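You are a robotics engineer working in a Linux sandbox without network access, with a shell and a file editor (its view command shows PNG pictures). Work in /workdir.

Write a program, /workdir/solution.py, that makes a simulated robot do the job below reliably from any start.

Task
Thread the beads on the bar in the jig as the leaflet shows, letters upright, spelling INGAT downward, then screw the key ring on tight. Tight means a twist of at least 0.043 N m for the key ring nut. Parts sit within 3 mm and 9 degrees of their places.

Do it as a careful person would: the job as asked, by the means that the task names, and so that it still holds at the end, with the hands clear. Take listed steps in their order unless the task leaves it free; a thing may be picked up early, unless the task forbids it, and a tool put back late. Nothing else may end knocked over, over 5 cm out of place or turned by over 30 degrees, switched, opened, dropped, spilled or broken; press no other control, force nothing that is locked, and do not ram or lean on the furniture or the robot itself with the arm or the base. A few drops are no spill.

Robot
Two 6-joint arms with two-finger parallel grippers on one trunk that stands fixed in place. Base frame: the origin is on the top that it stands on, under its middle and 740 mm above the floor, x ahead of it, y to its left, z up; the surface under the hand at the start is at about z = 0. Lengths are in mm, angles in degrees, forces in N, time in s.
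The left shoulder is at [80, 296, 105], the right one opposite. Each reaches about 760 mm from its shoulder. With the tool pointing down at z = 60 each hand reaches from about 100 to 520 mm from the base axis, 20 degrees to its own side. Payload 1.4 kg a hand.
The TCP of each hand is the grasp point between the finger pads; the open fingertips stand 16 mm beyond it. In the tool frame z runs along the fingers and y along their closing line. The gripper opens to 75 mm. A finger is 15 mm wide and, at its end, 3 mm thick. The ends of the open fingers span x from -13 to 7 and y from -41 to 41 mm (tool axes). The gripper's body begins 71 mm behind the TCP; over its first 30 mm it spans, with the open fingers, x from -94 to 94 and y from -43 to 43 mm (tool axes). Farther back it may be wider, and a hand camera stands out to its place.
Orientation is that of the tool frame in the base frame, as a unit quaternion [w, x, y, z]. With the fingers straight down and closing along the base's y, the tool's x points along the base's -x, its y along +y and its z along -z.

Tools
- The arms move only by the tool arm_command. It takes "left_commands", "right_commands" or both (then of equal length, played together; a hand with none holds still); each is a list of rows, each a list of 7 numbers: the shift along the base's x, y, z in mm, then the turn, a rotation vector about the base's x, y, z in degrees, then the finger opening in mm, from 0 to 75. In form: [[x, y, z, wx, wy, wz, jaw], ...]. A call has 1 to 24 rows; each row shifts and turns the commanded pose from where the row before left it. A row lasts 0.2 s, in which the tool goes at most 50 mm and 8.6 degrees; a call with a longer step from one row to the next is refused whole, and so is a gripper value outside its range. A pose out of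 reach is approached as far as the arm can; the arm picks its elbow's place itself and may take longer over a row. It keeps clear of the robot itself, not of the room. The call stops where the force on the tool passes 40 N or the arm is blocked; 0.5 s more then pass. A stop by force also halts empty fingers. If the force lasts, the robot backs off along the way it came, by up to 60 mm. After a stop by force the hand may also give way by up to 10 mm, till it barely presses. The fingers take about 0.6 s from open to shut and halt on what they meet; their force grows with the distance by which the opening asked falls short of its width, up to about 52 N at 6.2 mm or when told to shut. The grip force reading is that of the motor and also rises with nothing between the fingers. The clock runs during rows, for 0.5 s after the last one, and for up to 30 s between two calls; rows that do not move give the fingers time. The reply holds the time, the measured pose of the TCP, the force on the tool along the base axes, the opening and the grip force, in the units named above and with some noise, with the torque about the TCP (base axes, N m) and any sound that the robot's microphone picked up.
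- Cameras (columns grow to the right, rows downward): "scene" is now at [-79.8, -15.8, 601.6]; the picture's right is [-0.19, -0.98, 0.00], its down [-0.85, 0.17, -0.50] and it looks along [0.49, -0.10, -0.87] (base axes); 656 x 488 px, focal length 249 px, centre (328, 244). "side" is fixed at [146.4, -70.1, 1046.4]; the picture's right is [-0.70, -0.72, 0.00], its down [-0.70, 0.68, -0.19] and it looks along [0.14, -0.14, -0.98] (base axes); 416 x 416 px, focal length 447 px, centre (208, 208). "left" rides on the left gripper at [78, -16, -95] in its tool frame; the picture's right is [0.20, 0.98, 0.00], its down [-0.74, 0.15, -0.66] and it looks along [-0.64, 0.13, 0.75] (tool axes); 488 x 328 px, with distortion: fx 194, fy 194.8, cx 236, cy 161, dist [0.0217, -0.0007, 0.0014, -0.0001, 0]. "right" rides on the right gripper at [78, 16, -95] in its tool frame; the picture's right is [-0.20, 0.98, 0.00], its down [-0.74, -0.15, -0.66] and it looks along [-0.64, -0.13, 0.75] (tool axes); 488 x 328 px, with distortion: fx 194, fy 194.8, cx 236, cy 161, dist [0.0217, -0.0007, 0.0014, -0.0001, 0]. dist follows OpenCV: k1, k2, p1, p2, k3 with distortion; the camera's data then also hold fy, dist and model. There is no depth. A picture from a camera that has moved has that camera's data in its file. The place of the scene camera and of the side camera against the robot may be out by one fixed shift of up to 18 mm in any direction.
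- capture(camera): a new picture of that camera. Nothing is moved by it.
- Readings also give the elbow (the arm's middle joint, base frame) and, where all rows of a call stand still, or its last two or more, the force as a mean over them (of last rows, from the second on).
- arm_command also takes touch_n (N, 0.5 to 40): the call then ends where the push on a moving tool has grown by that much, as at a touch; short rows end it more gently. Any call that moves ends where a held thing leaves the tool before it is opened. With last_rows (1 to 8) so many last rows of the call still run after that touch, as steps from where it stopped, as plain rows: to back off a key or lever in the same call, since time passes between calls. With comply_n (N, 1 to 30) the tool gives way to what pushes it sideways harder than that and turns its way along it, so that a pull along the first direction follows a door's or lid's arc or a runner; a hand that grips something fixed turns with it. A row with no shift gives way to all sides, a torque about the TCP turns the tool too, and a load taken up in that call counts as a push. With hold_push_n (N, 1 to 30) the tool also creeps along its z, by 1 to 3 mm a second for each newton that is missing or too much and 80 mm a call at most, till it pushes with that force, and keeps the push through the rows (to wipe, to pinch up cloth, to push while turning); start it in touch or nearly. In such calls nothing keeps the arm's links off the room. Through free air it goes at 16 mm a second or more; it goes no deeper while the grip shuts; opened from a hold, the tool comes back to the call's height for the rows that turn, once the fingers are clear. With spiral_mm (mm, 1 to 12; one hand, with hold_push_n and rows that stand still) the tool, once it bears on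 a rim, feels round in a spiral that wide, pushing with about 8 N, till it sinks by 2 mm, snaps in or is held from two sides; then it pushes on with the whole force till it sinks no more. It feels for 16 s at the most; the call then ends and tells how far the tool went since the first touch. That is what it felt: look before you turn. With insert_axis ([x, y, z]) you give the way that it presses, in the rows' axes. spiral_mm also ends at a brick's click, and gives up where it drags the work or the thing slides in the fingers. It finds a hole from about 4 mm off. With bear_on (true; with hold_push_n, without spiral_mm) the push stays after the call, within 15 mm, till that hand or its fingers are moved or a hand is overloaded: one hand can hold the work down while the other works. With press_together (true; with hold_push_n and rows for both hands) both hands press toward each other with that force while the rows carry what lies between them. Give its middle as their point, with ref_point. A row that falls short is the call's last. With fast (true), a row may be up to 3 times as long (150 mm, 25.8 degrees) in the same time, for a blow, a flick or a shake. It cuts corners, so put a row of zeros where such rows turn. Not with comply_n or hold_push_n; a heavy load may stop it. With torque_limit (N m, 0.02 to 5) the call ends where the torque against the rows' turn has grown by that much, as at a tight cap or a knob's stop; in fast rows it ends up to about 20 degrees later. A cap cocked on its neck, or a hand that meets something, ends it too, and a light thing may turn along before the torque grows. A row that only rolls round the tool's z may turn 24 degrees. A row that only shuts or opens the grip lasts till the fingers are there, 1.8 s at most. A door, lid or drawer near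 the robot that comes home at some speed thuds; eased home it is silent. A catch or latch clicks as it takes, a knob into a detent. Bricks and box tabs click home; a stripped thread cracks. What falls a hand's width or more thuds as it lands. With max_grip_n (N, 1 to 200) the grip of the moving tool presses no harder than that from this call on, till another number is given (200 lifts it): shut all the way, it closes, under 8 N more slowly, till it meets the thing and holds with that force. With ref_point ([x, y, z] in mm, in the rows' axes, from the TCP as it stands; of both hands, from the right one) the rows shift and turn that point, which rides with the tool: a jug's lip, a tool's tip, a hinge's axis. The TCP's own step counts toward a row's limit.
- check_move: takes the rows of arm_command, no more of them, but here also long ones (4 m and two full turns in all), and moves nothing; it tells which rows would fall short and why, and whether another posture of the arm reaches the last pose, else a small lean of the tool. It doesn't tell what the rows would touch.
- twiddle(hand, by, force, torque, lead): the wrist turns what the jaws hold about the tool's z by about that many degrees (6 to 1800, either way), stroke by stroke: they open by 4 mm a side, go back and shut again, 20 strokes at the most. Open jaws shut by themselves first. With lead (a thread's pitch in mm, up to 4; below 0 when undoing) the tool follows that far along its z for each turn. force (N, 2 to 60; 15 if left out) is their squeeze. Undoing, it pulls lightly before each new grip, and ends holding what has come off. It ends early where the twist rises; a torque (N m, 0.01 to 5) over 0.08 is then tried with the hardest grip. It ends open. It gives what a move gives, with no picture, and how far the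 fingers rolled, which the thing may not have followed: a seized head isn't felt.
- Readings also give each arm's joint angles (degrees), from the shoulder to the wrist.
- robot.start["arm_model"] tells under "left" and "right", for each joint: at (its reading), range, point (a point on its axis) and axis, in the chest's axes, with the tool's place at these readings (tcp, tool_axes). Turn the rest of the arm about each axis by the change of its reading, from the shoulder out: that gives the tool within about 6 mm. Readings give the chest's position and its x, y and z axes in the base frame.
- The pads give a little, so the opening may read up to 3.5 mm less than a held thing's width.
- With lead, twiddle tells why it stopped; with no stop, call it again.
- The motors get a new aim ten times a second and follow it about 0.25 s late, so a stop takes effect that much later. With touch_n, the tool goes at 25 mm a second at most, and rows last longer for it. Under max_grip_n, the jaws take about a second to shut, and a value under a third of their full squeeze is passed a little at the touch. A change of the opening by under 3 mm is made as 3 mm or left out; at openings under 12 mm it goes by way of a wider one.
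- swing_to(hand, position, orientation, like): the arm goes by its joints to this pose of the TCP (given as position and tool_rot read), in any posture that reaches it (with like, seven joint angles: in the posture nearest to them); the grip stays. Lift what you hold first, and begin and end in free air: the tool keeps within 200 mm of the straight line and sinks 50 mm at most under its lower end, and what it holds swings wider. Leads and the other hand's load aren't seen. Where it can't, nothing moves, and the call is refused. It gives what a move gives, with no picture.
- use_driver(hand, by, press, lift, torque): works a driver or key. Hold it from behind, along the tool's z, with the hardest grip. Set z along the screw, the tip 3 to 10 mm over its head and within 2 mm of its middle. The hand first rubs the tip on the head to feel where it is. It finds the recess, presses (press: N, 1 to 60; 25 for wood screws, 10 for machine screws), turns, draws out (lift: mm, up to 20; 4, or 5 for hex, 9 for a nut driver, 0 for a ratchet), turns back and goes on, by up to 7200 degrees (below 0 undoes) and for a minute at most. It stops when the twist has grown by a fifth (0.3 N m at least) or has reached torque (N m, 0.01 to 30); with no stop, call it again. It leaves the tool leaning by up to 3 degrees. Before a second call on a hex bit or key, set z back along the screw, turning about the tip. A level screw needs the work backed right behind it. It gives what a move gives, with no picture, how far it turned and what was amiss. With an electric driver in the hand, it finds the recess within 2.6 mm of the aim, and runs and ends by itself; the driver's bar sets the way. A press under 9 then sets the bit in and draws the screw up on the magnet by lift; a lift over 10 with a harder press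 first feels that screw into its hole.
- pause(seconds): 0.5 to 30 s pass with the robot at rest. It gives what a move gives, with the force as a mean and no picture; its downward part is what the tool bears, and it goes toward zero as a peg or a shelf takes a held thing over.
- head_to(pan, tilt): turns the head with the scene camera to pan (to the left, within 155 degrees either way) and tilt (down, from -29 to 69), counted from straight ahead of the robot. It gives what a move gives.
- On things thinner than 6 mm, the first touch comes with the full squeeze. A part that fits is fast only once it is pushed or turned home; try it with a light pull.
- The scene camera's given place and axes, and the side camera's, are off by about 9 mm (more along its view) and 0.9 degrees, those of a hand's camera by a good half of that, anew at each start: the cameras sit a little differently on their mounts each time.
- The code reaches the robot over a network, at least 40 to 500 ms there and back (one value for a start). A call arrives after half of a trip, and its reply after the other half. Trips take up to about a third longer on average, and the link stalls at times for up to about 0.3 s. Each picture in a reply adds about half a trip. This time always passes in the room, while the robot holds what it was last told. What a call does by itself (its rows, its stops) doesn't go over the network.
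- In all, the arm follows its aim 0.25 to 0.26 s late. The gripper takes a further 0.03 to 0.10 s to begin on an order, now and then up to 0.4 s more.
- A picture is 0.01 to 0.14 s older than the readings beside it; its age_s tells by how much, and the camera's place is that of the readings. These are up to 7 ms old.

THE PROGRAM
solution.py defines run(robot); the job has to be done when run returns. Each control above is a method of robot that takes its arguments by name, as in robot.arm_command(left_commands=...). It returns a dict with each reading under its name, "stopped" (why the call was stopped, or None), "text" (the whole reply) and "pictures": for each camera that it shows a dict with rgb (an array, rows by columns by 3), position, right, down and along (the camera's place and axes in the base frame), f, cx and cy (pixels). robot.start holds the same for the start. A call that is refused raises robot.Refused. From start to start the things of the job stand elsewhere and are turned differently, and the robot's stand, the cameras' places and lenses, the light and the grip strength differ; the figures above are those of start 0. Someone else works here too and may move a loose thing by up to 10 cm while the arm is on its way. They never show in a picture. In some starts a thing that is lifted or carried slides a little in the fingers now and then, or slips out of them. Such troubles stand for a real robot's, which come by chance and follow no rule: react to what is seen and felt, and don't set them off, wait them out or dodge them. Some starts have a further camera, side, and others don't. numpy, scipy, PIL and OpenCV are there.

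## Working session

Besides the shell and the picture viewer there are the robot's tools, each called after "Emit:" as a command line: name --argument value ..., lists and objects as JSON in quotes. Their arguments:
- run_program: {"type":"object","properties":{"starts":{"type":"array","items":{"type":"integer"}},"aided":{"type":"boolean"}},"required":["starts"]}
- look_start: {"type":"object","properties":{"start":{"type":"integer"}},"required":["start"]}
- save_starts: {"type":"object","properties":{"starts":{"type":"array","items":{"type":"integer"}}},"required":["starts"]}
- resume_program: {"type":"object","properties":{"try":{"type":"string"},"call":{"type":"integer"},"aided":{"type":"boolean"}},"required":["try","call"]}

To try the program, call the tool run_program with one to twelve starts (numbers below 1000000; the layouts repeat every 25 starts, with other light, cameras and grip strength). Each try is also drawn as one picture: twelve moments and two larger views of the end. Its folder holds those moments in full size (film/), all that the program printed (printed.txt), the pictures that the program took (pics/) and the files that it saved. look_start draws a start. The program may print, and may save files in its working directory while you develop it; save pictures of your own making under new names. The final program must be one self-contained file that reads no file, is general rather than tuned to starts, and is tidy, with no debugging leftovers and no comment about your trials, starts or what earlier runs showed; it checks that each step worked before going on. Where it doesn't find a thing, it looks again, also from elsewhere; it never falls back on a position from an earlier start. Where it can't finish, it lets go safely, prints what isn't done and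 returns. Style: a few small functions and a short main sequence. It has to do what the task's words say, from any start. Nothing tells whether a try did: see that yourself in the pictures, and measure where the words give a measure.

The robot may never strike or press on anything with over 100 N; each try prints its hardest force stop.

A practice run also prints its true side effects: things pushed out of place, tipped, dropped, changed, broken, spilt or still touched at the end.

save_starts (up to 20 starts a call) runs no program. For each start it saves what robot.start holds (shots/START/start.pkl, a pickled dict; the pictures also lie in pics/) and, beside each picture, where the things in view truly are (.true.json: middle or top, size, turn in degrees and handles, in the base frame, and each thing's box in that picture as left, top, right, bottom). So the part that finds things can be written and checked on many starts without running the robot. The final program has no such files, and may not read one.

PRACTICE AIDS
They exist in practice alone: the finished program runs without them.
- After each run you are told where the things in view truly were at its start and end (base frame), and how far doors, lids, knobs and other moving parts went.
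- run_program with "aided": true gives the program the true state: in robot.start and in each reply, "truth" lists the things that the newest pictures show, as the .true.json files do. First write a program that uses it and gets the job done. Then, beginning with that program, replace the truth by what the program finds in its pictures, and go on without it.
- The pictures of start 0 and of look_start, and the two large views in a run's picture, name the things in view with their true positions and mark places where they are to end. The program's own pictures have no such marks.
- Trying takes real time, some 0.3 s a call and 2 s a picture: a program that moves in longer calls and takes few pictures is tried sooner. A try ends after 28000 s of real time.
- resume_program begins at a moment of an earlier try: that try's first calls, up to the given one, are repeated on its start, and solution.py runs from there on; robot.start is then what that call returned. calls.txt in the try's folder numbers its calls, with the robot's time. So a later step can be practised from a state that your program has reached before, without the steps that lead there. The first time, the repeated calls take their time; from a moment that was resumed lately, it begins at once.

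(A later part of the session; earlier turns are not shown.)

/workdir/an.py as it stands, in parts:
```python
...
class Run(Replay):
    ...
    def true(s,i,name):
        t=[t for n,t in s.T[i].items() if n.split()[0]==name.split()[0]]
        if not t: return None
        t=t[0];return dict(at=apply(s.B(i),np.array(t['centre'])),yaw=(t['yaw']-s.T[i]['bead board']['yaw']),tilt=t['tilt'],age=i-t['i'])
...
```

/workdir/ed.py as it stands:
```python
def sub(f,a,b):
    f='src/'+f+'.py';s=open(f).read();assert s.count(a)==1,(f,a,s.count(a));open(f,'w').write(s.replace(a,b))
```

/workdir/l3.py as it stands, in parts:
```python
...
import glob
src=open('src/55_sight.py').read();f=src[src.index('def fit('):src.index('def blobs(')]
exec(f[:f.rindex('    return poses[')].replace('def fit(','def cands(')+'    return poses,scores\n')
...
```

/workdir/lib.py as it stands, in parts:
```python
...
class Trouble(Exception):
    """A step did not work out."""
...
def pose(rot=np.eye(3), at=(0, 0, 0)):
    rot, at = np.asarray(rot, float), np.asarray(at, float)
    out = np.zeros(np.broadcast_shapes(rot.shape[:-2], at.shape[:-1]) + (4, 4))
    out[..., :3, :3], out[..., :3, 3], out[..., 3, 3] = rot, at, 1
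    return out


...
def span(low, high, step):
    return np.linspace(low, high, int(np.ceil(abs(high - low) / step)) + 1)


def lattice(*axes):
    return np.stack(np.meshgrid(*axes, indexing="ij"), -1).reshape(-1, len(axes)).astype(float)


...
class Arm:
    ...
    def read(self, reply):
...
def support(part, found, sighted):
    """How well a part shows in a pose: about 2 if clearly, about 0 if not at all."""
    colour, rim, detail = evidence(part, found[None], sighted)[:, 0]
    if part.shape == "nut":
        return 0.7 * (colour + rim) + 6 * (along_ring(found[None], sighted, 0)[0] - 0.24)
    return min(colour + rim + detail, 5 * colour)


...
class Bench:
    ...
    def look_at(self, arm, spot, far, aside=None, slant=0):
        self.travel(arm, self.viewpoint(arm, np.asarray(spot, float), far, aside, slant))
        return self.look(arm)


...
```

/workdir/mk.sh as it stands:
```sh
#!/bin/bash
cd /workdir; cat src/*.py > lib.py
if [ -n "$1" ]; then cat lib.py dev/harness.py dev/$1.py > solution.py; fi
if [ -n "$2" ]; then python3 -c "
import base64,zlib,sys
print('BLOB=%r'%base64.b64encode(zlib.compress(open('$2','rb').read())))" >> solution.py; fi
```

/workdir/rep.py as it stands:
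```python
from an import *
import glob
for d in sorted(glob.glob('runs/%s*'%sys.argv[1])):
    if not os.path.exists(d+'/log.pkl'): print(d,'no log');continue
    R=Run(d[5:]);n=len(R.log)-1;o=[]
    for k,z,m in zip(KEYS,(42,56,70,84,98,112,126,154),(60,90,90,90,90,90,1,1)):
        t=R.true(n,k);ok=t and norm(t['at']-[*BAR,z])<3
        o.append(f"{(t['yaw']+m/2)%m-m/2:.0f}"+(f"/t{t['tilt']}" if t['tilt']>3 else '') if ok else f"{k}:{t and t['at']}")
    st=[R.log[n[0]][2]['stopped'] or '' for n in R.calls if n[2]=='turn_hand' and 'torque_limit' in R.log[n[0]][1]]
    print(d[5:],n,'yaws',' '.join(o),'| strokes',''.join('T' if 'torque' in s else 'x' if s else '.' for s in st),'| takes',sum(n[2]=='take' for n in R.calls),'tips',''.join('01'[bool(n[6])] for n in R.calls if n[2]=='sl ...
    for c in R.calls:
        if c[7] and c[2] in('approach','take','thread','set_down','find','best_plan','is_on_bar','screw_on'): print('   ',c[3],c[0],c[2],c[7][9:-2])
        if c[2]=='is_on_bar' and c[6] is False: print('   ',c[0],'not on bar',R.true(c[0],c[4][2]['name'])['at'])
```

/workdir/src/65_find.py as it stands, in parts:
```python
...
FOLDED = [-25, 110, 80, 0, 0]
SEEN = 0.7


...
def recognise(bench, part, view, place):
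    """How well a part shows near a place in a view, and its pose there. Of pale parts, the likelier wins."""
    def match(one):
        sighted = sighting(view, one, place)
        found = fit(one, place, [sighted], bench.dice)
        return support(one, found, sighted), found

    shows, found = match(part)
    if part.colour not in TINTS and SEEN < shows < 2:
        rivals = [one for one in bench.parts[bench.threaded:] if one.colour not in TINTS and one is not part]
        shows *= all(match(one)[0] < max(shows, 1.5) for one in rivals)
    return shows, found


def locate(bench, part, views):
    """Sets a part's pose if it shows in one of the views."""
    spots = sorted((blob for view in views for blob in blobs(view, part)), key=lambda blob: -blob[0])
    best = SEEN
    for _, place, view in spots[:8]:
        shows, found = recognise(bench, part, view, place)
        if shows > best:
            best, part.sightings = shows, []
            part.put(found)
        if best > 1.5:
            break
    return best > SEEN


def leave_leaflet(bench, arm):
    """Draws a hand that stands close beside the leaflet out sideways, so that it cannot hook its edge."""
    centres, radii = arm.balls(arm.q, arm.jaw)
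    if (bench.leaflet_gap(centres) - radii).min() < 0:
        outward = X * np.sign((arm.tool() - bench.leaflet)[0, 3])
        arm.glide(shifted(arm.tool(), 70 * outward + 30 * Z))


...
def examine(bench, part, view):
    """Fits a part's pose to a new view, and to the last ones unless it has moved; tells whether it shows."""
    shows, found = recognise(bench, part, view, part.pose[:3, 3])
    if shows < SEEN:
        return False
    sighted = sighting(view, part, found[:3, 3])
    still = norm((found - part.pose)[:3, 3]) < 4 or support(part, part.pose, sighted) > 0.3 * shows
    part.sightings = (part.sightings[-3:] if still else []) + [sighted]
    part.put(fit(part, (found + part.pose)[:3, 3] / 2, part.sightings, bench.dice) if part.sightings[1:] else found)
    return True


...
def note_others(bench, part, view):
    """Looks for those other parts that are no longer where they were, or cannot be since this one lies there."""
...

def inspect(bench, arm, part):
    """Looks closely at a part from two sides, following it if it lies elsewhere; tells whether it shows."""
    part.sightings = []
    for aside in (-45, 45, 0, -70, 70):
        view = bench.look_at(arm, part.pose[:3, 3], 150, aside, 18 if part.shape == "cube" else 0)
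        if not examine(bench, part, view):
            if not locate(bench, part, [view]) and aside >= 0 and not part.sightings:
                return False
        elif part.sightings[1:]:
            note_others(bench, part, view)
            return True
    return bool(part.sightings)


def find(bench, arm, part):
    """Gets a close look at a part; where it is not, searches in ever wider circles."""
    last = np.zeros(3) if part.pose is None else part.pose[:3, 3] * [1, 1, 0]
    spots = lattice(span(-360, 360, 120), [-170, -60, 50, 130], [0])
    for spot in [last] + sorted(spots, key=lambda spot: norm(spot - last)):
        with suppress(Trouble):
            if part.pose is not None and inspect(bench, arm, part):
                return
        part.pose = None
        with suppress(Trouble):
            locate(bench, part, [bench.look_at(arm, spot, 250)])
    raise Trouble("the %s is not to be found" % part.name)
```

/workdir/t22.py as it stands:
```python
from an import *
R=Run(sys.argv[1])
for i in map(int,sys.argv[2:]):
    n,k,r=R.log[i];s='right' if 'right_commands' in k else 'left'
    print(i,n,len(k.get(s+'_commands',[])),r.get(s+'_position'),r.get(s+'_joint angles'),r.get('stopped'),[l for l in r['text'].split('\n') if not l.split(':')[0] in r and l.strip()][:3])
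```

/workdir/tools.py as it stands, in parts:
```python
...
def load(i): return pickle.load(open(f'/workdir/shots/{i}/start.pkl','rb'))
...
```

```bash
cd /workdir && export OMP_NUM_THREADS=1; python3 - <<'E'
from ed import sub
sub('55_sight',"[0] - 0.24)","[0] - 0.28)")
sub('65_find',"70 * outward + 30 * Z","90 * outward + 30 * Z")
sub('65_find',"SEEN = 0.7\n","SEEN, CLEAR, SURE = 0.7, 1.2, 1.5\n")
sub('65_find',"max(shows, 1.5)","max(shows, SURE)")
sub('65_find',"if best > 1.5:","if best > SURE:")
sub('65_find','''unless it has moved; tells whether it shows."""''','''unless it has moved; tells how well it shows."""''')
sub('65_find',"""    if shows < SEEN:
        return False
""","""    if shows < SEEN:
        return 0
""")
sub('65_find',"""if part.sightings[1:] else found)
    return True
""","""if part.sightings[1:] else found)
    return shows
""")
s=open('src/65_find.py').read();i=s.index('def inspect(')
s=s[:i]+'''def inspect(bench, arm, part):
    """Looks closely at a part from two sides, following it if it lies elsewhere; tells how well it shows."""
    part.sightings, best = [], 0
    for aside in (-45, 45, 0, -70, 70):
        view = bench.look_at(arm, part.pose[:3, 3], 150, aside, 18 if part.shape == "cube" else 0)
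        shows = examine(bench, part, view)
        best = max(best, shows)
        if shows and part.sightings[1:]:
            note_others(bench, part, view)
            break
        if not shows and not locate(bench, part, [view]) and aside >= 0 and not part.sightings:
            break
    return best if part.sightings else 0


def find(bench, arm, part):
    """Gets a close look at a part; where it is not, searches in ever wider circles.

    A faint likeness is accepted only after all places were searched for a clear one.
    """
    last = np.zeros(3) if part.pose is None else part.pose[:3, 3] * [1, 1, 0]
    spots = sorted(lattice(span(-360, 360, 120), [-170, -60, 50, 130], [0]), key=lambda spot: norm(spot - last))
    for need, spot in itertools.product((CLEAR, SEEN), [last] + spots):
        with suppress(Trouble):
            if part.pose is not None and inspect(bench, arm, part) > need:
                return
        part.pose = None
        with suppress(Trouble):
            locate(bench, part, [bench.look_at(arm, spot, 250)])
    raise Trouble("the %s is not to be found" % part.name)


'''
open('src/65_find.py','w').write(s)
E
./mk.sh full; python3 lint.py; python3 an.py 045_start164 280 292 examine,take,best_plan | cut -c1-150; python3 t22.py 045_start164 291 | cut -c1-100;python3 -c "
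from an import *
R=Run('045_start164');print([R.log[i][2].get('right_opening') for i in (290,291,292)])
R=Run('045_start166');print([(c[0],c[4][2]['name'],c[4][3][4]) for c in R.calls if c[2]=='take'])"
```

```text
once: []
attrs never read set()
undefined {'trouble'}
1582 lines; >120: [] >110: 18
blank runs []
283-283F examine white bead True [-94.3 -44.8  15. ] e[-0.3 -0.2  0. ] tilt 0/0 dyaw 10 
285-285F examine white bead True [-94.4 -44.8  15. ] e[-0.3 -0.2  0. ] tilt 0/0 dyaw 11 
285-285F best_plan ease 8.0 threads True jaw 30.0 
287-287F examine white bead True [-94.3 -44.7  15. ] e[-0.3 -0.2  0. ] tilt 0/0 dyaw 4 
289-289F examine white bead True [-94.3 -44.7  15. ] e[-0.3 -0.2  0. ] tilt 0/0 dyaw 12 
289-291 take  Trouble('the fingers do not close well on the white bead')
291 arm_command 2 [232.5, -122.6, 27.2] [45.6, -4.8, 0.0, 131.1, 41.1, 97.9, 33.0] None []
[29.9, 14.8, 29.9]
[(33, 'red bead', True), (62, 'purple bead', True), (98, 'blue bead', True), (128, 'green bead', True), (157, 'yellow bead', True), (187, 'pink bead', False), (208, 'pink bead', True), (242, 'white bead', True), (280, 'key ring', False), (303, 'key ring', False), (327, 'key ring', True)]
```

Emit:
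run_program --starts '[156,171,176,160]' --aided true

```text
start 156: the program ran to its end; ended at 1583 s after 555 calls; force stops 0; side effects: none; picture: runs/046_start156/film.png
truly, at the start (base frame, mm): red flower bead middle [518.0, -394.0, 15.0], turned -44.0 degrees; purple letter bead middle [182.0, 33.0, 7.0], turned 173.0 degrees; blue letter bead middle [536.0, -351.0, 15.0], turned -101.0 degrees; green letter bead middle [336.0, -56.0, 11.0], turned -87.0 degrees; yellow letter bead middle [247.0, -20.0, 15.0], turned 106.0 degrees; pink letter bead middle [177.0, -252.0, 7.0], turned -118.0 degrees; white round bead middle [349.0, -355.0, 15.0], turned 132.0 degrees; key ring nut middle [222.0, -227.0, 15.0], turned 1.0 degrees; charm bar middle [318.0, -240.0, 76.0], turned -45.0 degrees; teal letter bead middle [477.0, -308.0, 15.0], turned -55.0 degrees; bead board middle [332.0, -226.0, 15.0], turned -45.0 degrees; orange letter bead middle [301.0, -124.0, 15.0], turned -48.0 degrees; bead charm leaflet middle [480.0, 3.0, 133.0], turned -46.0 degrees
truly, at the end (base frame, mm): red flower bead middle [318.0, -241.0, 42.0], turned -74.0 degrees; blue letter bead middle [318.0, -241.0, 70.0], turned -50.0 degrees; green letter bead middle [318.0, -241.0, 84.0], turned -140.0 degrees; yellow letter bead middle [318.0, -241.0, 98.0], turned 130.0 degrees; pink letter bead middle [318.0, -240.0, 112.0], turned 128.0 degrees; white round bead middle [318.0, -241.0, 126.0], turned 125.0 degrees; key ring nut middle [318.0, -241.0, 154.0], turned 14.0 degrees; charm bar middle [318.0, -241.0, 76.0], turned -47.0 degrees; bead board middle [332.0, -226.0, 15.0], turned -45.0 degrees; orange letter bead middle [301.0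, -124.0, 15.0], turned -48.0 degrees; bead charm leaflet middle [480.0, 3.0, 133.0], turned -46.0 degrees; teal letter bead middle [477.0, -308.0, 15.0], turned -55.0 degrees
Trying again: the fingers do not get around the purple bead.
Trying again: the green bead does not lie still.
Trying again: the green bead does not lie still.
The beads are on the bar and the key ring is tight.
calls 556 cpu 202 MB 324

start 171: the program ran to its end; ended at 1029 s after 376 calls; force stops 0; side effects: none; picture: runs/046_start171/film.png
truly, at the start (base frame, mm): red flower bead middle [544.0, -378.0, 15.0], turned 35.0 degrees; purple letter bead middle [326.0, -145.0, 15.0], turned 125.0 degrees; blue letter bead middle [572.0, -276.0, 15.0], turned -59.0 degrees; green letter bead middle [256.0, -42.0, 15.0], turned 139.0 degrees; yellow letter bead middle [222.0, -144.0, 15.0], turned -110.0 degrees; pink letter bead middle [388.0, -146.0, 15.0], turned 173.0 degrees; white round bead middle [417.0, -262.0, 15.0], turned -141.0 degrees; key ring nut middle [583.0, -326.0, 15.0], turned -142.0 degrees; charm bar middle [354.0, -205.0, 76.0], turned -45.0 degrees; bead board middle [368.0, -191.0, 15.0], turned -45.0 degrees; teal letter bead middle [513.0, -272.0, 15.0], turned -55.0 degrees; bead charm leaflet middle [505.0, 19.0, 133.0], turned -42.0 degrees; orange letter bead middle [336.0, -88.0, 15.0], turned -48.0 degrees
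truly, at the end (base frame, mm): red flower bead middle [353.0, -206.0, 42.0], turned 15.0 degrees; purple letter bead middle [353.0, -206.0, 56.0], turned -138.0 degrees; blue letter bead middle [353.0, -205.0, 70.0], turned -52.0 degrees; green letter bead middle [353.0, -205.0, 84.0], turned 132.0 degrees; yellow letter bead middle [353.0, -206.0, 98.0], turned -139.0 degrees; pink letter bead middle [354.0, -205.0, 112.0], turned -138.0 degrees; white round bead middle [354.0, -205.0, 126.0], turned -143.0 degrees; key ring nut middle [354.0, -205.0, 154.0], turned 179.0 degrees; charm bar middle [354.0, -205.0, 76.0], turned -48.0 degrees; bead board middle [368.0, -191.0, 15.0], turned -45.0 degrees; bead charm leaflet middle [505.0, 19.0, 133.0], turned -42.0 degrees; teal letter bead middle [513.0, -272.0, 15.0], turned -55.0 degrees; orange letter bead middle [336.0, -88.0, 15.0], turned -48.0 degrees
The beads are on the bar and the key ring is tight.
calls 377 cpu 120 MB 270

start 176: the program ran to its end; ended at 1206 s after 458 calls; force stops 0; side effects: none; picture: runs/046_start176/film.png
truly, at the start (base frame, mm): red flower bead middle [195.0, 40.0, 15.0], turned 168.0 degrees; purple letter bead middle [359.0, 19.0, 15.0], turned 51.0 degrees; blue letter bead middle [108.0, -47.0, 15.0], turned 106.0 degrees; green letter bead middle [336.0, 88.0, 15.0], turned 99.0 degrees; yellow letter bead middle [367.0, 152.0, 15.0], turned -144.0 degrees; pink letter bead middle [547.0, 149.0, 15.0], turned -63.0 degrees; white round bead middle [227.0, 163.0, 8.0], turned 75.0 degrees; key ring nut middle [306.0, 200.0, 15.0], turned -169.0 degrees; orange letter bead middle [407.0, 88.0, 15.0], turned -138.0 degrees; teal letter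 bead middle [223.0, -88.0, 15.0], turned -145.0 degrees; charm bar middle [290.0, 71.0, 76.0], turned -135.0 degrees; bead board middle [304.0, 57.0, 15.0], turned -135.0 degrees; bead charm leaflet middle [552.0, -88.0, 133.0], turned -131.0 degrees
truly, at the end (base frame, mm): red flower bead middle [289.0, 71.0, 42.0], turned 133.0 degrees; purple letter bead middle [290.0, 71.0, 56.0], turned 133.0 degrees; blue letter bead middle [289.0, 70.0, 70.0], turned 133.0 degrees; green letter bead middle [290.0, 71.0, 84.0], turned 132.0 degrees; yellow letter bead middle [290.0, 71.0, 98.0], turned -136.0 degrees; pink letter bead middle [290.0, 71.0, 112.0], turned -48.0 degrees; white round bead middle [289.0, 71.0, 126.0], turned 69.0 degrees; key ring nut middle [290.0, 71.0, 154.0], turned 137.0 degrees; teal letter bead middle [223.0, -88.0, 15.0], turned -145.0 degrees; charm bar middle [290.0, 71.0, 76.0], turned -138.0 degrees; bead board middle [304.0, 57.0, 15.0], turned -135.0 degrees; orange letter bead middle [407.0, 88.0, 15.0], turned -138.0 degrees
Trying again: the left arm was stopped: stopped in row 14 (left hand): the held thing left the tool; the commanded pose is now the measured one.
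The beads are on the bar and the key ring is tight.
calls 459 cpu 153 MB 285

start 160: the program ran to its end; ended at 1111 s after 402 calls; force stops 0; side effects: none; picture: runs/046_start160/film.png
truly, at the start (base frame, mm): red flower bead middle [378.0, -112.0, 15.0], turned 99.0 degrees; purple letter bead middle [210.0, -18.0, 15.0], turned 92.0 degrees; blue letter bead middle [380.0, -320.0, 15.0], turned 122.0 degrees; green letter bead middle [341.0, -45.0, 15.0], turned -169.0 degrees; yellow letter bead middle [337.0, -103.0, 15.0], turned -157.0 degrees; pink letter bead middle [101.0, -12.0, 15.0], turned -141.0 degrees; white round bead middle [206.0, -124.0, 15.0], turned -169.0 degrees; key ring nut middle [314.0, -264.0, 15.0], turned -64.0 degrees; teal letter bead middle [477.0, -237.0, 15.0], turned -55.0 degrees; charm bar middle [318.0, -170.0, 76.0], turned -45.0 degrees; bead board middle [332.0, -156.0, 15.0], turned -45.0 degrees; orange letter bead middle [301.0, -53.0, 15.0], turned -48.0 degrees; bead charm leaflet middle [543.0, -21.0, 133.0], turned -47.0 degrees
truly, at the end (base frame, mm): red flower bead middle [318.0, -170.0, 42.0], turned 133.0 degrees; purple letter bead middle [318.0, -170.0, 56.0], turned 133.0 degrees; blue letter bead middle [319.0, -170.0, 70.0], turned 133.0 degrees; green letter bead middle [318.0, -170.0, 84.0], turned 134.0 degrees; yellow letter bead middle [318.0, -170.0, 98.0], turned 133.0 degrees; pink letter bead middle [318.0, -170.0, 112.0], turned -127.0 degrees; white round bead middle [318.0, -170.0, 126.0], turned -157.0 degrees; key ring nut middle [318.0, -170.0, 154.0], turned -166.0 degrees; charm bar middle [318.0, -170.0, 76.0], turned -48.0 degrees; orange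 letter bead middle [301.0, -53.0, 15.0], turned -48.0 degrees; bead board middle [332.0, -156.0, 15.0], turned -45.0 degrees; teal letter bead middle [477.0, -237.0, 15.0], turned -55.0 degrees; bead charm leaflet middle [543.0, -21.0, 133.0], turned -47.0 degrees
Trying again: the key ring did not come up.
The beads are on the bar and the key ring is tight.
calls 403 cpu 140 MB 266
```

```bash
cd /workdir && export OMP_NUM_THREADS=1; python3 -c "
import json,glob
f=sorted(glob.glob('shots/0/**/*scene*.true.json',recursive=True))[0];d=json.load(open(f));d=d if isinstance(d,list) else list(d.values())[0]
print({k for t in d for k in t});print(d[0])"; cat > t41.py <<'E'
from an import *
import glob,collections
S=collections.defaultdict(list)
for d in sorted(glob.glob('runs/0*')):
    if d[5:8]<sys.argv[1] or not os.path.exists(d+'/log.pkl'): continue
    R=Run(d[5:]);n=len(R.log)-1
    for c in R.calls:
        if c[2]=='slip_over_tip' and c[6]:
            k=[x for x in c[5] if isinstance(x,dict)][0]['load'].split()[0];m=60 if k=='red' else 90
            if k in('white','key'): continue
            f=lambda i:round((R.true(i,k)['yaw']+m/2)%m-m/2)
            pre=[x[3] for x in R.calls if x[2]=='screw_on']
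            if pre: S[k=='red'].append((f(c[0]),f(c[0]+4),f(pre[0]),f(n),k,d[5:]))
for k,v in S.items():
    a=np.array([x[:4] for x in v]);print('flower' if k else 'cubes',len(v),'mean',a.mean(0),'std',a.std(0),'|end+3|>9:',(abs(a[:,3]+3)>9).sum())
    print(*[x for x in v if abs(x[3]+3)>6],sep='\n')
E
python3 t41.py 039
```

```text
flower 29 mean [ 0.1 -2.9 -2.6 -4.1] std [3.  8.2 8.2 9.1] |end+3|>9: 4
(-6, -7, -7, -10, 'red', '039_start103')
(1, -10, -10, -12, 'red', '039_start117')
(-2, -7, -7, -11, 'red', '040_start127')
(-1, -12, -11, -15, 'red', '040_start130')
(-5, 12, 13, 9, 'red', '041_start129')
(0, -4, -3, -10, 'red', '041_start132')
(-7, -9, -8, -12, 'red', '043_start149')
(1, -6, -6, -11, 'red', '043_start150')
(-2, -24, -24, -29, 'red', '046_start156')
(5, -30, -29, 28, 'red', '046_start176')
cubes 145 mean [ 0.   0.3  0.6 -2.8] std [0.8 2.  2.2 2.5] |end+3|>9: 2
(-1, 16, 16, 14, 'blue', '040_start125')
(-1, -1, 10, 8, 'pink', '046_start160')Traceback (most recent call last):
  File "<string>", line 4, in <module>
    print({k for t in d for k in t});print(d[0])
                      ^
TypeError: 'float' object is not iterable
```

```bash
cd /workdir && f=$(find shots/0 -name '*scene*.true.json' | head -1); python3 -c "
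import json;d=json.load(open('$f'));print(json.dumps(d)[:900])"; ls start0/pics
```

```text
{"time_s": 0.0, "things": [{"name": "red flower bead", "centre": [401.0, -309.0, 15.0], "size": [17.0, 17.0, 14.0], "yaw": -172.0, "tilt": 0, "foot_top_z": [8.0, 22.0], "box": [393, 188, 399, 194]}, {"name": "purple letter bead", "centre": [253.0, -38.0, 15.0], "size": [14.0, 14.0, 14.0], "yaw": 131.0, "tilt": 0, "foot_top_z": [8.0, 22.0], "box": [314, 243, 321, 251]}, {"name": "blue letter bead", "centre": [463.0, -197.0, 15.0], "size": [14.0, 14.0, 14.0], "yaw": 58.0, "tilt": 0, "foot_top_z": [8.0, 22.0], "box": [353, 178, 359, 185]}, {"name": "green letter bead", "centre": [202.0, -274.0, 7.0], "size": [14.0, 14.0, 14.0], "yaw": 47.0, "tilt": 0, "foot_top_z": [0.0, 14.0], "box": [403, 246, 411, 254]}, {"name": "yellow letter bead", "centre": [513.0, -246.0, 15.0], "size": [14.0, 14.0, 14.0], "yaw": 58.0, "tilt": 0, "foot_top_z": [8.0, 22.0]}, {"name": "pink letter bead", "centre": [35
000_left.json
000_left.png
000_right.json
000_right.png
000_scene.json
000_scene.png
000_side.json
000_side.png
```

```bash
cd /workdir && cp -r src src_old9
```

```text
(no output)
```

Emit:
run_program --starts '[152,153,155,170,173,174]' --aided true

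```text
start 152: the program ran to its end; ended at 1414 s after 541 calls; force stops 0; side effects: none; picture: runs/047_start152/film.png
truly, at the start (base frame, mm): red flower bead middle [518.0, -192.0, 15.0], turned 28.0 degrees; purple letter bead middle [147.0, 10.0, 7.0], turned 127.0 degrees; blue letter bead middle [507.0, -466.0, 7.0], turned -138.0 degrees; green letter bead middle [420.0, -161.0, 15.0], turned 30.0 degrees; yellow letter bead middle [182.0, -49.0, 15.0], turned -58.0 degrees; pink letter bead middle [256.0, -181.0, 15.0], turned 137.0 degrees; white round bead middle [427.0, -385.0, 15.0], turned 114.0 degrees; key ring nut middle [392.0, -292.0, 15.0], turned 166.0 degrees; charm bar middle [354.0, -205.0, 76.0], turned -45.0 degrees; teal letter bead middle [513.0, -272.0, 15.0], turned -55.0 degrees; bead board middle [368.0, -191.0, 15.0], turned -45.0 degrees; orange letter bead middle [336.0, -88.0, 15.0], turned -48.0 degrees; bead charm leaflet middle [565.0, -32.0, 133.0], turned -45.0 degrees
truly, at the end (base frame, mm): purple letter bead middle [353.0, -206.0, 56.0], turned 133.0 degrees; pink letter bead middle [353.0, -206.0, 112.0], turned 131.0 degrees; key ring nut middle [354.0, -205.0, 154.0], turned -166.0 degrees; bead board middle [368.0, -191.0, 15.0], turned -45.0 degrees; orange letter bead middle [336.0, -88.0, 15.0], turned -48.0 degrees
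Trying again: the right arm was stopped: stopped in row 18 (right hand): the held thing left the tool; the commanded pose is now the measured one.
Trying again: the fingers do not close well on the white bead.
The beads are on the bar and the key ring is tight.
calls 542 cpu 200 MB 279

start 153: the program ran to its end; ended at 1197 s after 432 calls; force stops 0; side effects: none; picture: runs/047_start153/film.png
truly, at the start (base frame, mm): red flower bead middle [331.0, -55.0, 15.0], turned 2.0 degrees; purple letter bead middle [209.0, 90.0, 15.0], turned -29.0 degrees; blue letter bead middle [375.0, 43.0, 15.0], turned -55.0 degrees; green letter bead middle [353.0, 227.0, 15.0], turned -124.0 degrees; yellow letter bead middle [182.0, -181.0, 15.0], turned 32.0 degrees; pink letter bead middle [491.0, 196.0, 15.0], turned -150.0 degrees; white round bead middle [409.0, 312.0, 15.0], turned 97.0 degrees; key ring nut middle [68.0, -73.0, 15.0], turned -148.0 degrees; orange letter bead middle [407.0, 88.0, 15.0], turned -138.0 degrees; charm bar middle [290.0, 71.0, 76.0], turned -135.0 degrees; teal letter bead middle [223.0, -88.0, 15.0], turned -145.0 degrees; bead board middle [304.0, 57.0, 15.0], turned -135.0 degrees; bead charm leaflet middle [516.0, -124.0, 133.0], turned -131.0 degrees
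truly, at the end (base frame, mm): red flower bead middle [290.0, 71.0, 42.0], turned -27.0 degrees; purple letter bead middle [290.0, 71.0, 56.0], turned 42.0 degrees; blue letter bead middle [290.0, 71.0, 70.0], turned 42.0 degrees; green letter bead middle [290.0, 71.0, 84.0], turned -138.0 degrees; yellow letter bead middle [290.0, 70.0, 98.0], turned 43.0 degrees; pink letter bead middle [290.0, 71.0, 112.0], turned -136.0 degrees; white round bead middle [290.0, 70.0, 126.0], turned 101.0 degrees; key ring nut middle [290.0, 71.0, 154.0], turned -45.0 degrees; teal letter bead middle [223.0, -88.0, 15.0], turned -145.0 degrees; charm bar middle [290.0, 71.0, 76.0], turned -137.0 degrees; bead board middle [304.0, 57.0, 15.0], turned -135.0 degrees; orange letter bead middle [407.0, 88.0, 15.0], turned -138.0 degrees
Trying again: the blue bead did not come up.
The beads are on the bar and the key ring is tight.
calls 433 cpu 173 MB 272

start 155: the program ran to its end; ended at 1275 s after 479 calls; force stops 0; side effects: none; picture: runs/047_start155/film.png
truly, at the start (base frame, mm): red flower bead middle [491.0, -293.0, 15.0], turned 129.0 degrees; purple letter bead middle [474.0, -112.0, 15.0], turned -35.0 degrees; blue letter bead middle [690.0, -291.0, 9.0], turned -135.0 degrees; green letter bead middle [408.0, -101.0, 15.0], turned 29.0 degrees; yellow letter bead middle [337.0, -10.0, 15.0], turned 98.0 degrees; pink letter bead middle [194.0, -93.0, 15.0], turned -166.0 degrees; white round bead middle [220.0, -21.0, 15.0], turned 141.0 degrees; key ring nut middle [397.0, -278.0, 15.0], turned -170.0 degrees; charm bar middle [389.0, -170.0, 76.0], turned -45.0 degrees; bead board middle [403.0, -156.0, 15.0], turned -45.0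 degrees; teal letter bead middle [548.0, -237.0, 15.0], turned -55.0 degrees; orange letter bead middle [371.0, -53.0, 15.0], turned -48.0 degrees; bead charm leaflet middle [605.0, 1.0, 133.0], turned -51.0 degrees
truly, at the end (base frame, mm): red flower bead middle [388.0, -170.0, 42.0], turned 107.0 degrees; purple letter bead middle [389.0, -171.0, 56.0], turned 42.0 degrees; blue letter bead middle [389.0, -171.0, 70.0], turned -146.0 degrees; green letter bead middle [388.0, -170.0, 84.0], turned 43.0 degrees; yellow letter bead middle [389.0, -170.0, 98.0], turned 133.0 degrees; pink letter bead middle [388.0, -170.0, 112.0], turned -135.0 degrees; white round bead middle [389.0, -170.0, 126.0], turned 140.0 degrees; key ring nut middle [389.0, -170.0, 154.0], turned -166.0 degrees; charm bar middle [389.0, -170.0, 76.0], turned -48.0 degrees; bead board middle [403.0, -156.0, 15.0], turned -45.0 degrees
The beads are on the bar and the key ring is tight.
calls 480 cpu 173 MB 271

start 170: the program ran to its end; ended at 1056 s after 442 calls; force stops 0; side effects: none; picture: runs/047_start170/film.png
truly, at the start (base frame, mm): red flower bead middle [454.0, -182.0, 15.0], turned 127.0 degrees; purple letter bead middle [421.0, -92.0, 15.0], turned 37.0 degrees; blue letter bead middle [583.0, -264.0, 15.0], turned 15.0 degrees; green letter bead middle [243.0, -124.0, 15.0], turned 175.0 degrees; yellow letter bead middle [515.0, -229.0, 15.0], turned 61.0 degrees; pink letter bead middle [84.0, 12.0, 9.0], turned 45.0 degrees; white round bead middle [223.0, 13.0, 15.0], turned -147.0 degrees; key ring nut middle [413.0, -191.0, 15.0], turned -69.0 degrees; teal letter bead middle [477.0, -237.0, 15.0], turned -55.0 degrees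; charm bar middle [318.0, -170.0, 76.0], turned -45.0 degrees; bead board middle [332.0, -156.0, 15.0], turned -45.0 degrees; orange letter bead middle [301.0, -53.0, 15.0], turned -48.0 degrees; bead charm leaflet middle [569.0, -1.0, 133.0], turned -48.0 degrees
truly, at the end (base frame, mm): red flower bead middle [319.0, -170.0, 42.0], turned 142.0 degrees; purple letter bead middle [318.0, -169.0, 56.0], turned 132.0 degrees; blue letter bead middle [319.0, -170.0, 70.0], turned 44.0 degrees; green letter bead middle [319.0, -170.0, 84.0], turned 132.0 degrees; yellow letter bead middle [319.0, -170.0, 98.0], turned 42.0 degrees; pink letter bead middle [319.0, -170.0, 112.0], turned 132.0 degrees; white round bead middle [319.0, -170.0, 126.0], turned -151.0 degrees; key ring nut middle [318.0, -170.0, 154.0], turned -167.0 degrees; charm bar middle [318.0, -170.0, 76.0], turned -47.0 degrees; bead board middle [332.0, -156.0, 15.0], turned -45.0 degrees; teal letter bead middle [477.0, -237.0, 15.0], turned -55.0 degrees; orange letter bead middle [301.0, -53.0, 15.0], turned -48.0 degrees
Trying again: the green bead did not come up.
The beads are on the bar and the key ring is tight.
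calls 443 cpu 147 MB 274

start 173: the program ran to its end; ended at 1283 s after 547 calls; force stops 0; side effects: none; picture: runs/047_start173/film.png
truly, at the start (base frame, mm): red flower bead middle [419.0, -143.0, 15.0], turned 117.0 degrees; purple letter bead middle [157.0, 25.0, 7.0], turned -146.0 degrees; blue letter bead middle [569.0, -310.0, 15.0], turned -124.0 degrees; green letter bead middle [422.0, -254.0, 15.0], turned 20.0 degrees; yellow letter bead middle [273.0, -213.0, 7.0], turned -158.0 degrees; pink letter bead middle [475.0, -109.0, 15.0], turned -136.0 degrees; white round bead middle [210.0, 64.0, 7.0], turned -30.0 degrees; key ring nut middle [525.0, -421.0, 15.0], turned 106.0 degrees; charm bar middle [389.0, -170.0, 76.0], turned -45.0 degrees; bead board middle [403.0, -156.0, 15.0], turned -45.0 degrees; teal letter bead middle [548.0, -237.0, 15.0], turned -55.0 degrees; orange letter bead middle [371.0, -53.0, 15.0], turned -48.0 degrees; bead charm leaflet middle [608.0, 33.0, 133.0], turned -43.0 degrees
truly, at the end (base frame, mm): red flower bead middle [389.0, -169.0, 42.0], turned 50.0 degrees; purple letter bead middle [389.0, -170.0, 56.0], turned 42.0 degrees; blue letter bead middle [389.0, -170.0, 70.0], turned 7.0 degrees; green letter bead middle [389.0, -170.0, 84.0], turned 42.0 degrees; yellow letter bead middle [389.0, -170.0, 98.0], turned 132.0 degrees; pink letter bead middle [389.0, -170.0, 112.0], turned -48.0 degrees; white round bead middle [388.0, -169.0, 126.0], turned 8.0 degrees; key ring nut middle [389.0, -170.0, 154.0], turned 11.0 degrees; charm bar middle [389.0, -170.0, 76.0], turned -48.0 degrees; bead board middle [403.0, -156.0, 15.0], turned -45.0 degrees
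The beads are on the bar and the key ring is tight.
calls 548 cpu 196 MB 288

start 174: the program ran to its end; ended at 1149 s after 457 calls; force stops 0; side effects: none; picture: runs/047_start174/film.png
truly, at the start (base frame, mm): red flower bead middle [332.0, -332.0, 15.0], turned -108.0 degrees; purple letter bead middle [222.0, -293.0, 7.0], turned 63.0 degrees; blue letter bead middle [438.0, -319.0, 15.0], turned -139.0 degrees; green letter bead middle [255.0, -322.0, 7.0], turned 47.0 degrees; yellow letter bead middle [317.0, -301.0, 15.0], turned -58.0 degrees; pink letter bead middle [443.0, -205.0, 15.0], turned -22.0 degrees; white round bead middle [388.0, -346.0, 15.0], turned 24.0 degrees; key ring nut middle [345.0, -122.0, 15.0], turned -136.0 degrees; charm bar middle [318.0, -240.0, 76.0], turned -45.0 degrees; teal letter bead middle [477.0, -308.0, 15.0], turned -55.0 degrees; bead board middle [332.0, -226.0, 15.0], turned -45.0 degrees; orange letter bead middle [301.0, -124.0, 15.0], turned -48.0 degrees; bead charm leaflet middle [534.0, -55.0, 133.0], turned -48.0 degrees
truly, at the end (base frame, mm): red flower bead middle [318.0, -240.0, 42.0], turned -54.0 degrees; purple letter bead middle [318.0, -241.0, 56.0], turned 131.0 degrees; blue letter bead middle [318.0, -241.0, 70.0], turned -137.0 degrees; green letter bead middle [318.0, -241.0, 84.0], turned 131.0 degrees; yellow letter bead middle [318.0, -241.0, 98.0], turned 133.0 degrees; pink letter bead middle [318.0, -241.0, 112.0], turned -46.0 degrees; white round bead middle [318.0, -241.0, 126.0], turned 35.0 degrees; key ring nut middle [318.0, -241.0, 154.0], turned -167.0 degrees; charm bar middle [318.0, -241.0, 76.0], turned -48.0 degrees; bead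 board middle [332.0, -226.0, 15.0], turned -45.0 degrees; orange letter bead middle [301.0, -124.0, 15.0], turned -48.0 degrees; teal letter bead middle [477.0, -308.0, 15.0], turned -55.0 degrees; bead charm leaflet middle [534.0, -55.0, 133.0], turned -48.0 degrees
The beads are on the bar and the key ring is tight.
calls 458 cpu 163 MB 274
```

```bash
cd /workdir; export OMP_NUM_THREADS=1; python3 rep.py 047 2>&1 | tail -60; ls
```

```text
047_start152 541 yaws -2 -2 -4 -4 -5 -4 0 0 | strokes ............TT | takes 15 tips 11111111
    194 195 thread the right arm was stopped: stopped in row 18 (right hand): the held thing left the tool; the commanded pose is now the measured one
    291 299 take the fingers do not close well on the white bead
047_start153 432 yaws -12 -3 -3 -3 -2 -1 0 0 | strokes ............TT | takes 11 tips 11111111
    90 95 take the blue bead did not come up
047_start155 479 yaws -28 -3 -11 -2 -2 0 0 0 | strokes ............TT | takes 12 tips 11111111
047_start170 442 yaws 7 -3 -1 -3 -3 -3/t180 0 0 | strokes ............TT | takes 11 tips 11111111
    129 134 take the green bead did not come up
047_start173 547 yaws -25 -3 -38 -3 -3 -3 0 0 | strokes ............TT | takes 14 tips 11111111
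047_start174 457 yaws -9 -4 -2 -4 -2 -1 0 0 | strokes ............TT | takes 12 tips 11111111
a1.py
a2.py
a3.py
a4.py
a5.py
a6.py
an.py
b1.py
b2.py
b3.py
b4.py
b5.py
b6.py
b7.py
d1.py
dev
ds.py
ds2.py
ed.py
f1.py
f2.py
f3.py
g1.py
g10.py
g11.py
g12.py
g13.py
g2.py
g3.py
g4.py
g5.py
g6.py
g7.py
g8.py
g9.py
h1.py
h2.py
h3.py
h4.py
h5.py
h6.py
k1.py
l1.py
l2.py
l3.py
l4.py
l5.py
l6.py
l7.py
lib.py
lint.py
mk.sh
n1.py
n10.py
n2.py
n3.py
n4.py
n5.py
n6.py
n7.py
n8.py
n9.py
p1.py
p2.py
p3.py
p4.py
p5.py
p6.py
pics
rep.py
runs
s1.py
s2.py
s3.py
s4.py
s5.py
s6.py
sc.py
sc2.py
sc3.py
sc4.py
shots
solution.py
src
src_old1
src_old2
src_old3
src_old4
src_old5
src_old6
src_old7
src_old8
src_old9
stack.py
start0
t1.py
t10.py
t11.py
t12.py
t13.py
t14.py
t15.py
t16.py
t2.py
t20.py
t21.py
t22.py
t23.py
t24.py
t25.py
t26.py
t27.py
t28.py
t3.py
t30.py
t31.py
t32.py
t33.py
t34.py
t35.py
t36.py
t37.py
t38.py
t39.py
t4.py
t40.py
t41.py
t5.py
t6.py
t7.py
t8.py
t9.py
tmp
tools.py
v1.py
v10.py
v11.py
v2.py
v3.py
v4.py
v5.py
v6.py
v7.py
v8.py
v9.py
w1.py
w2.py
w3.py
```

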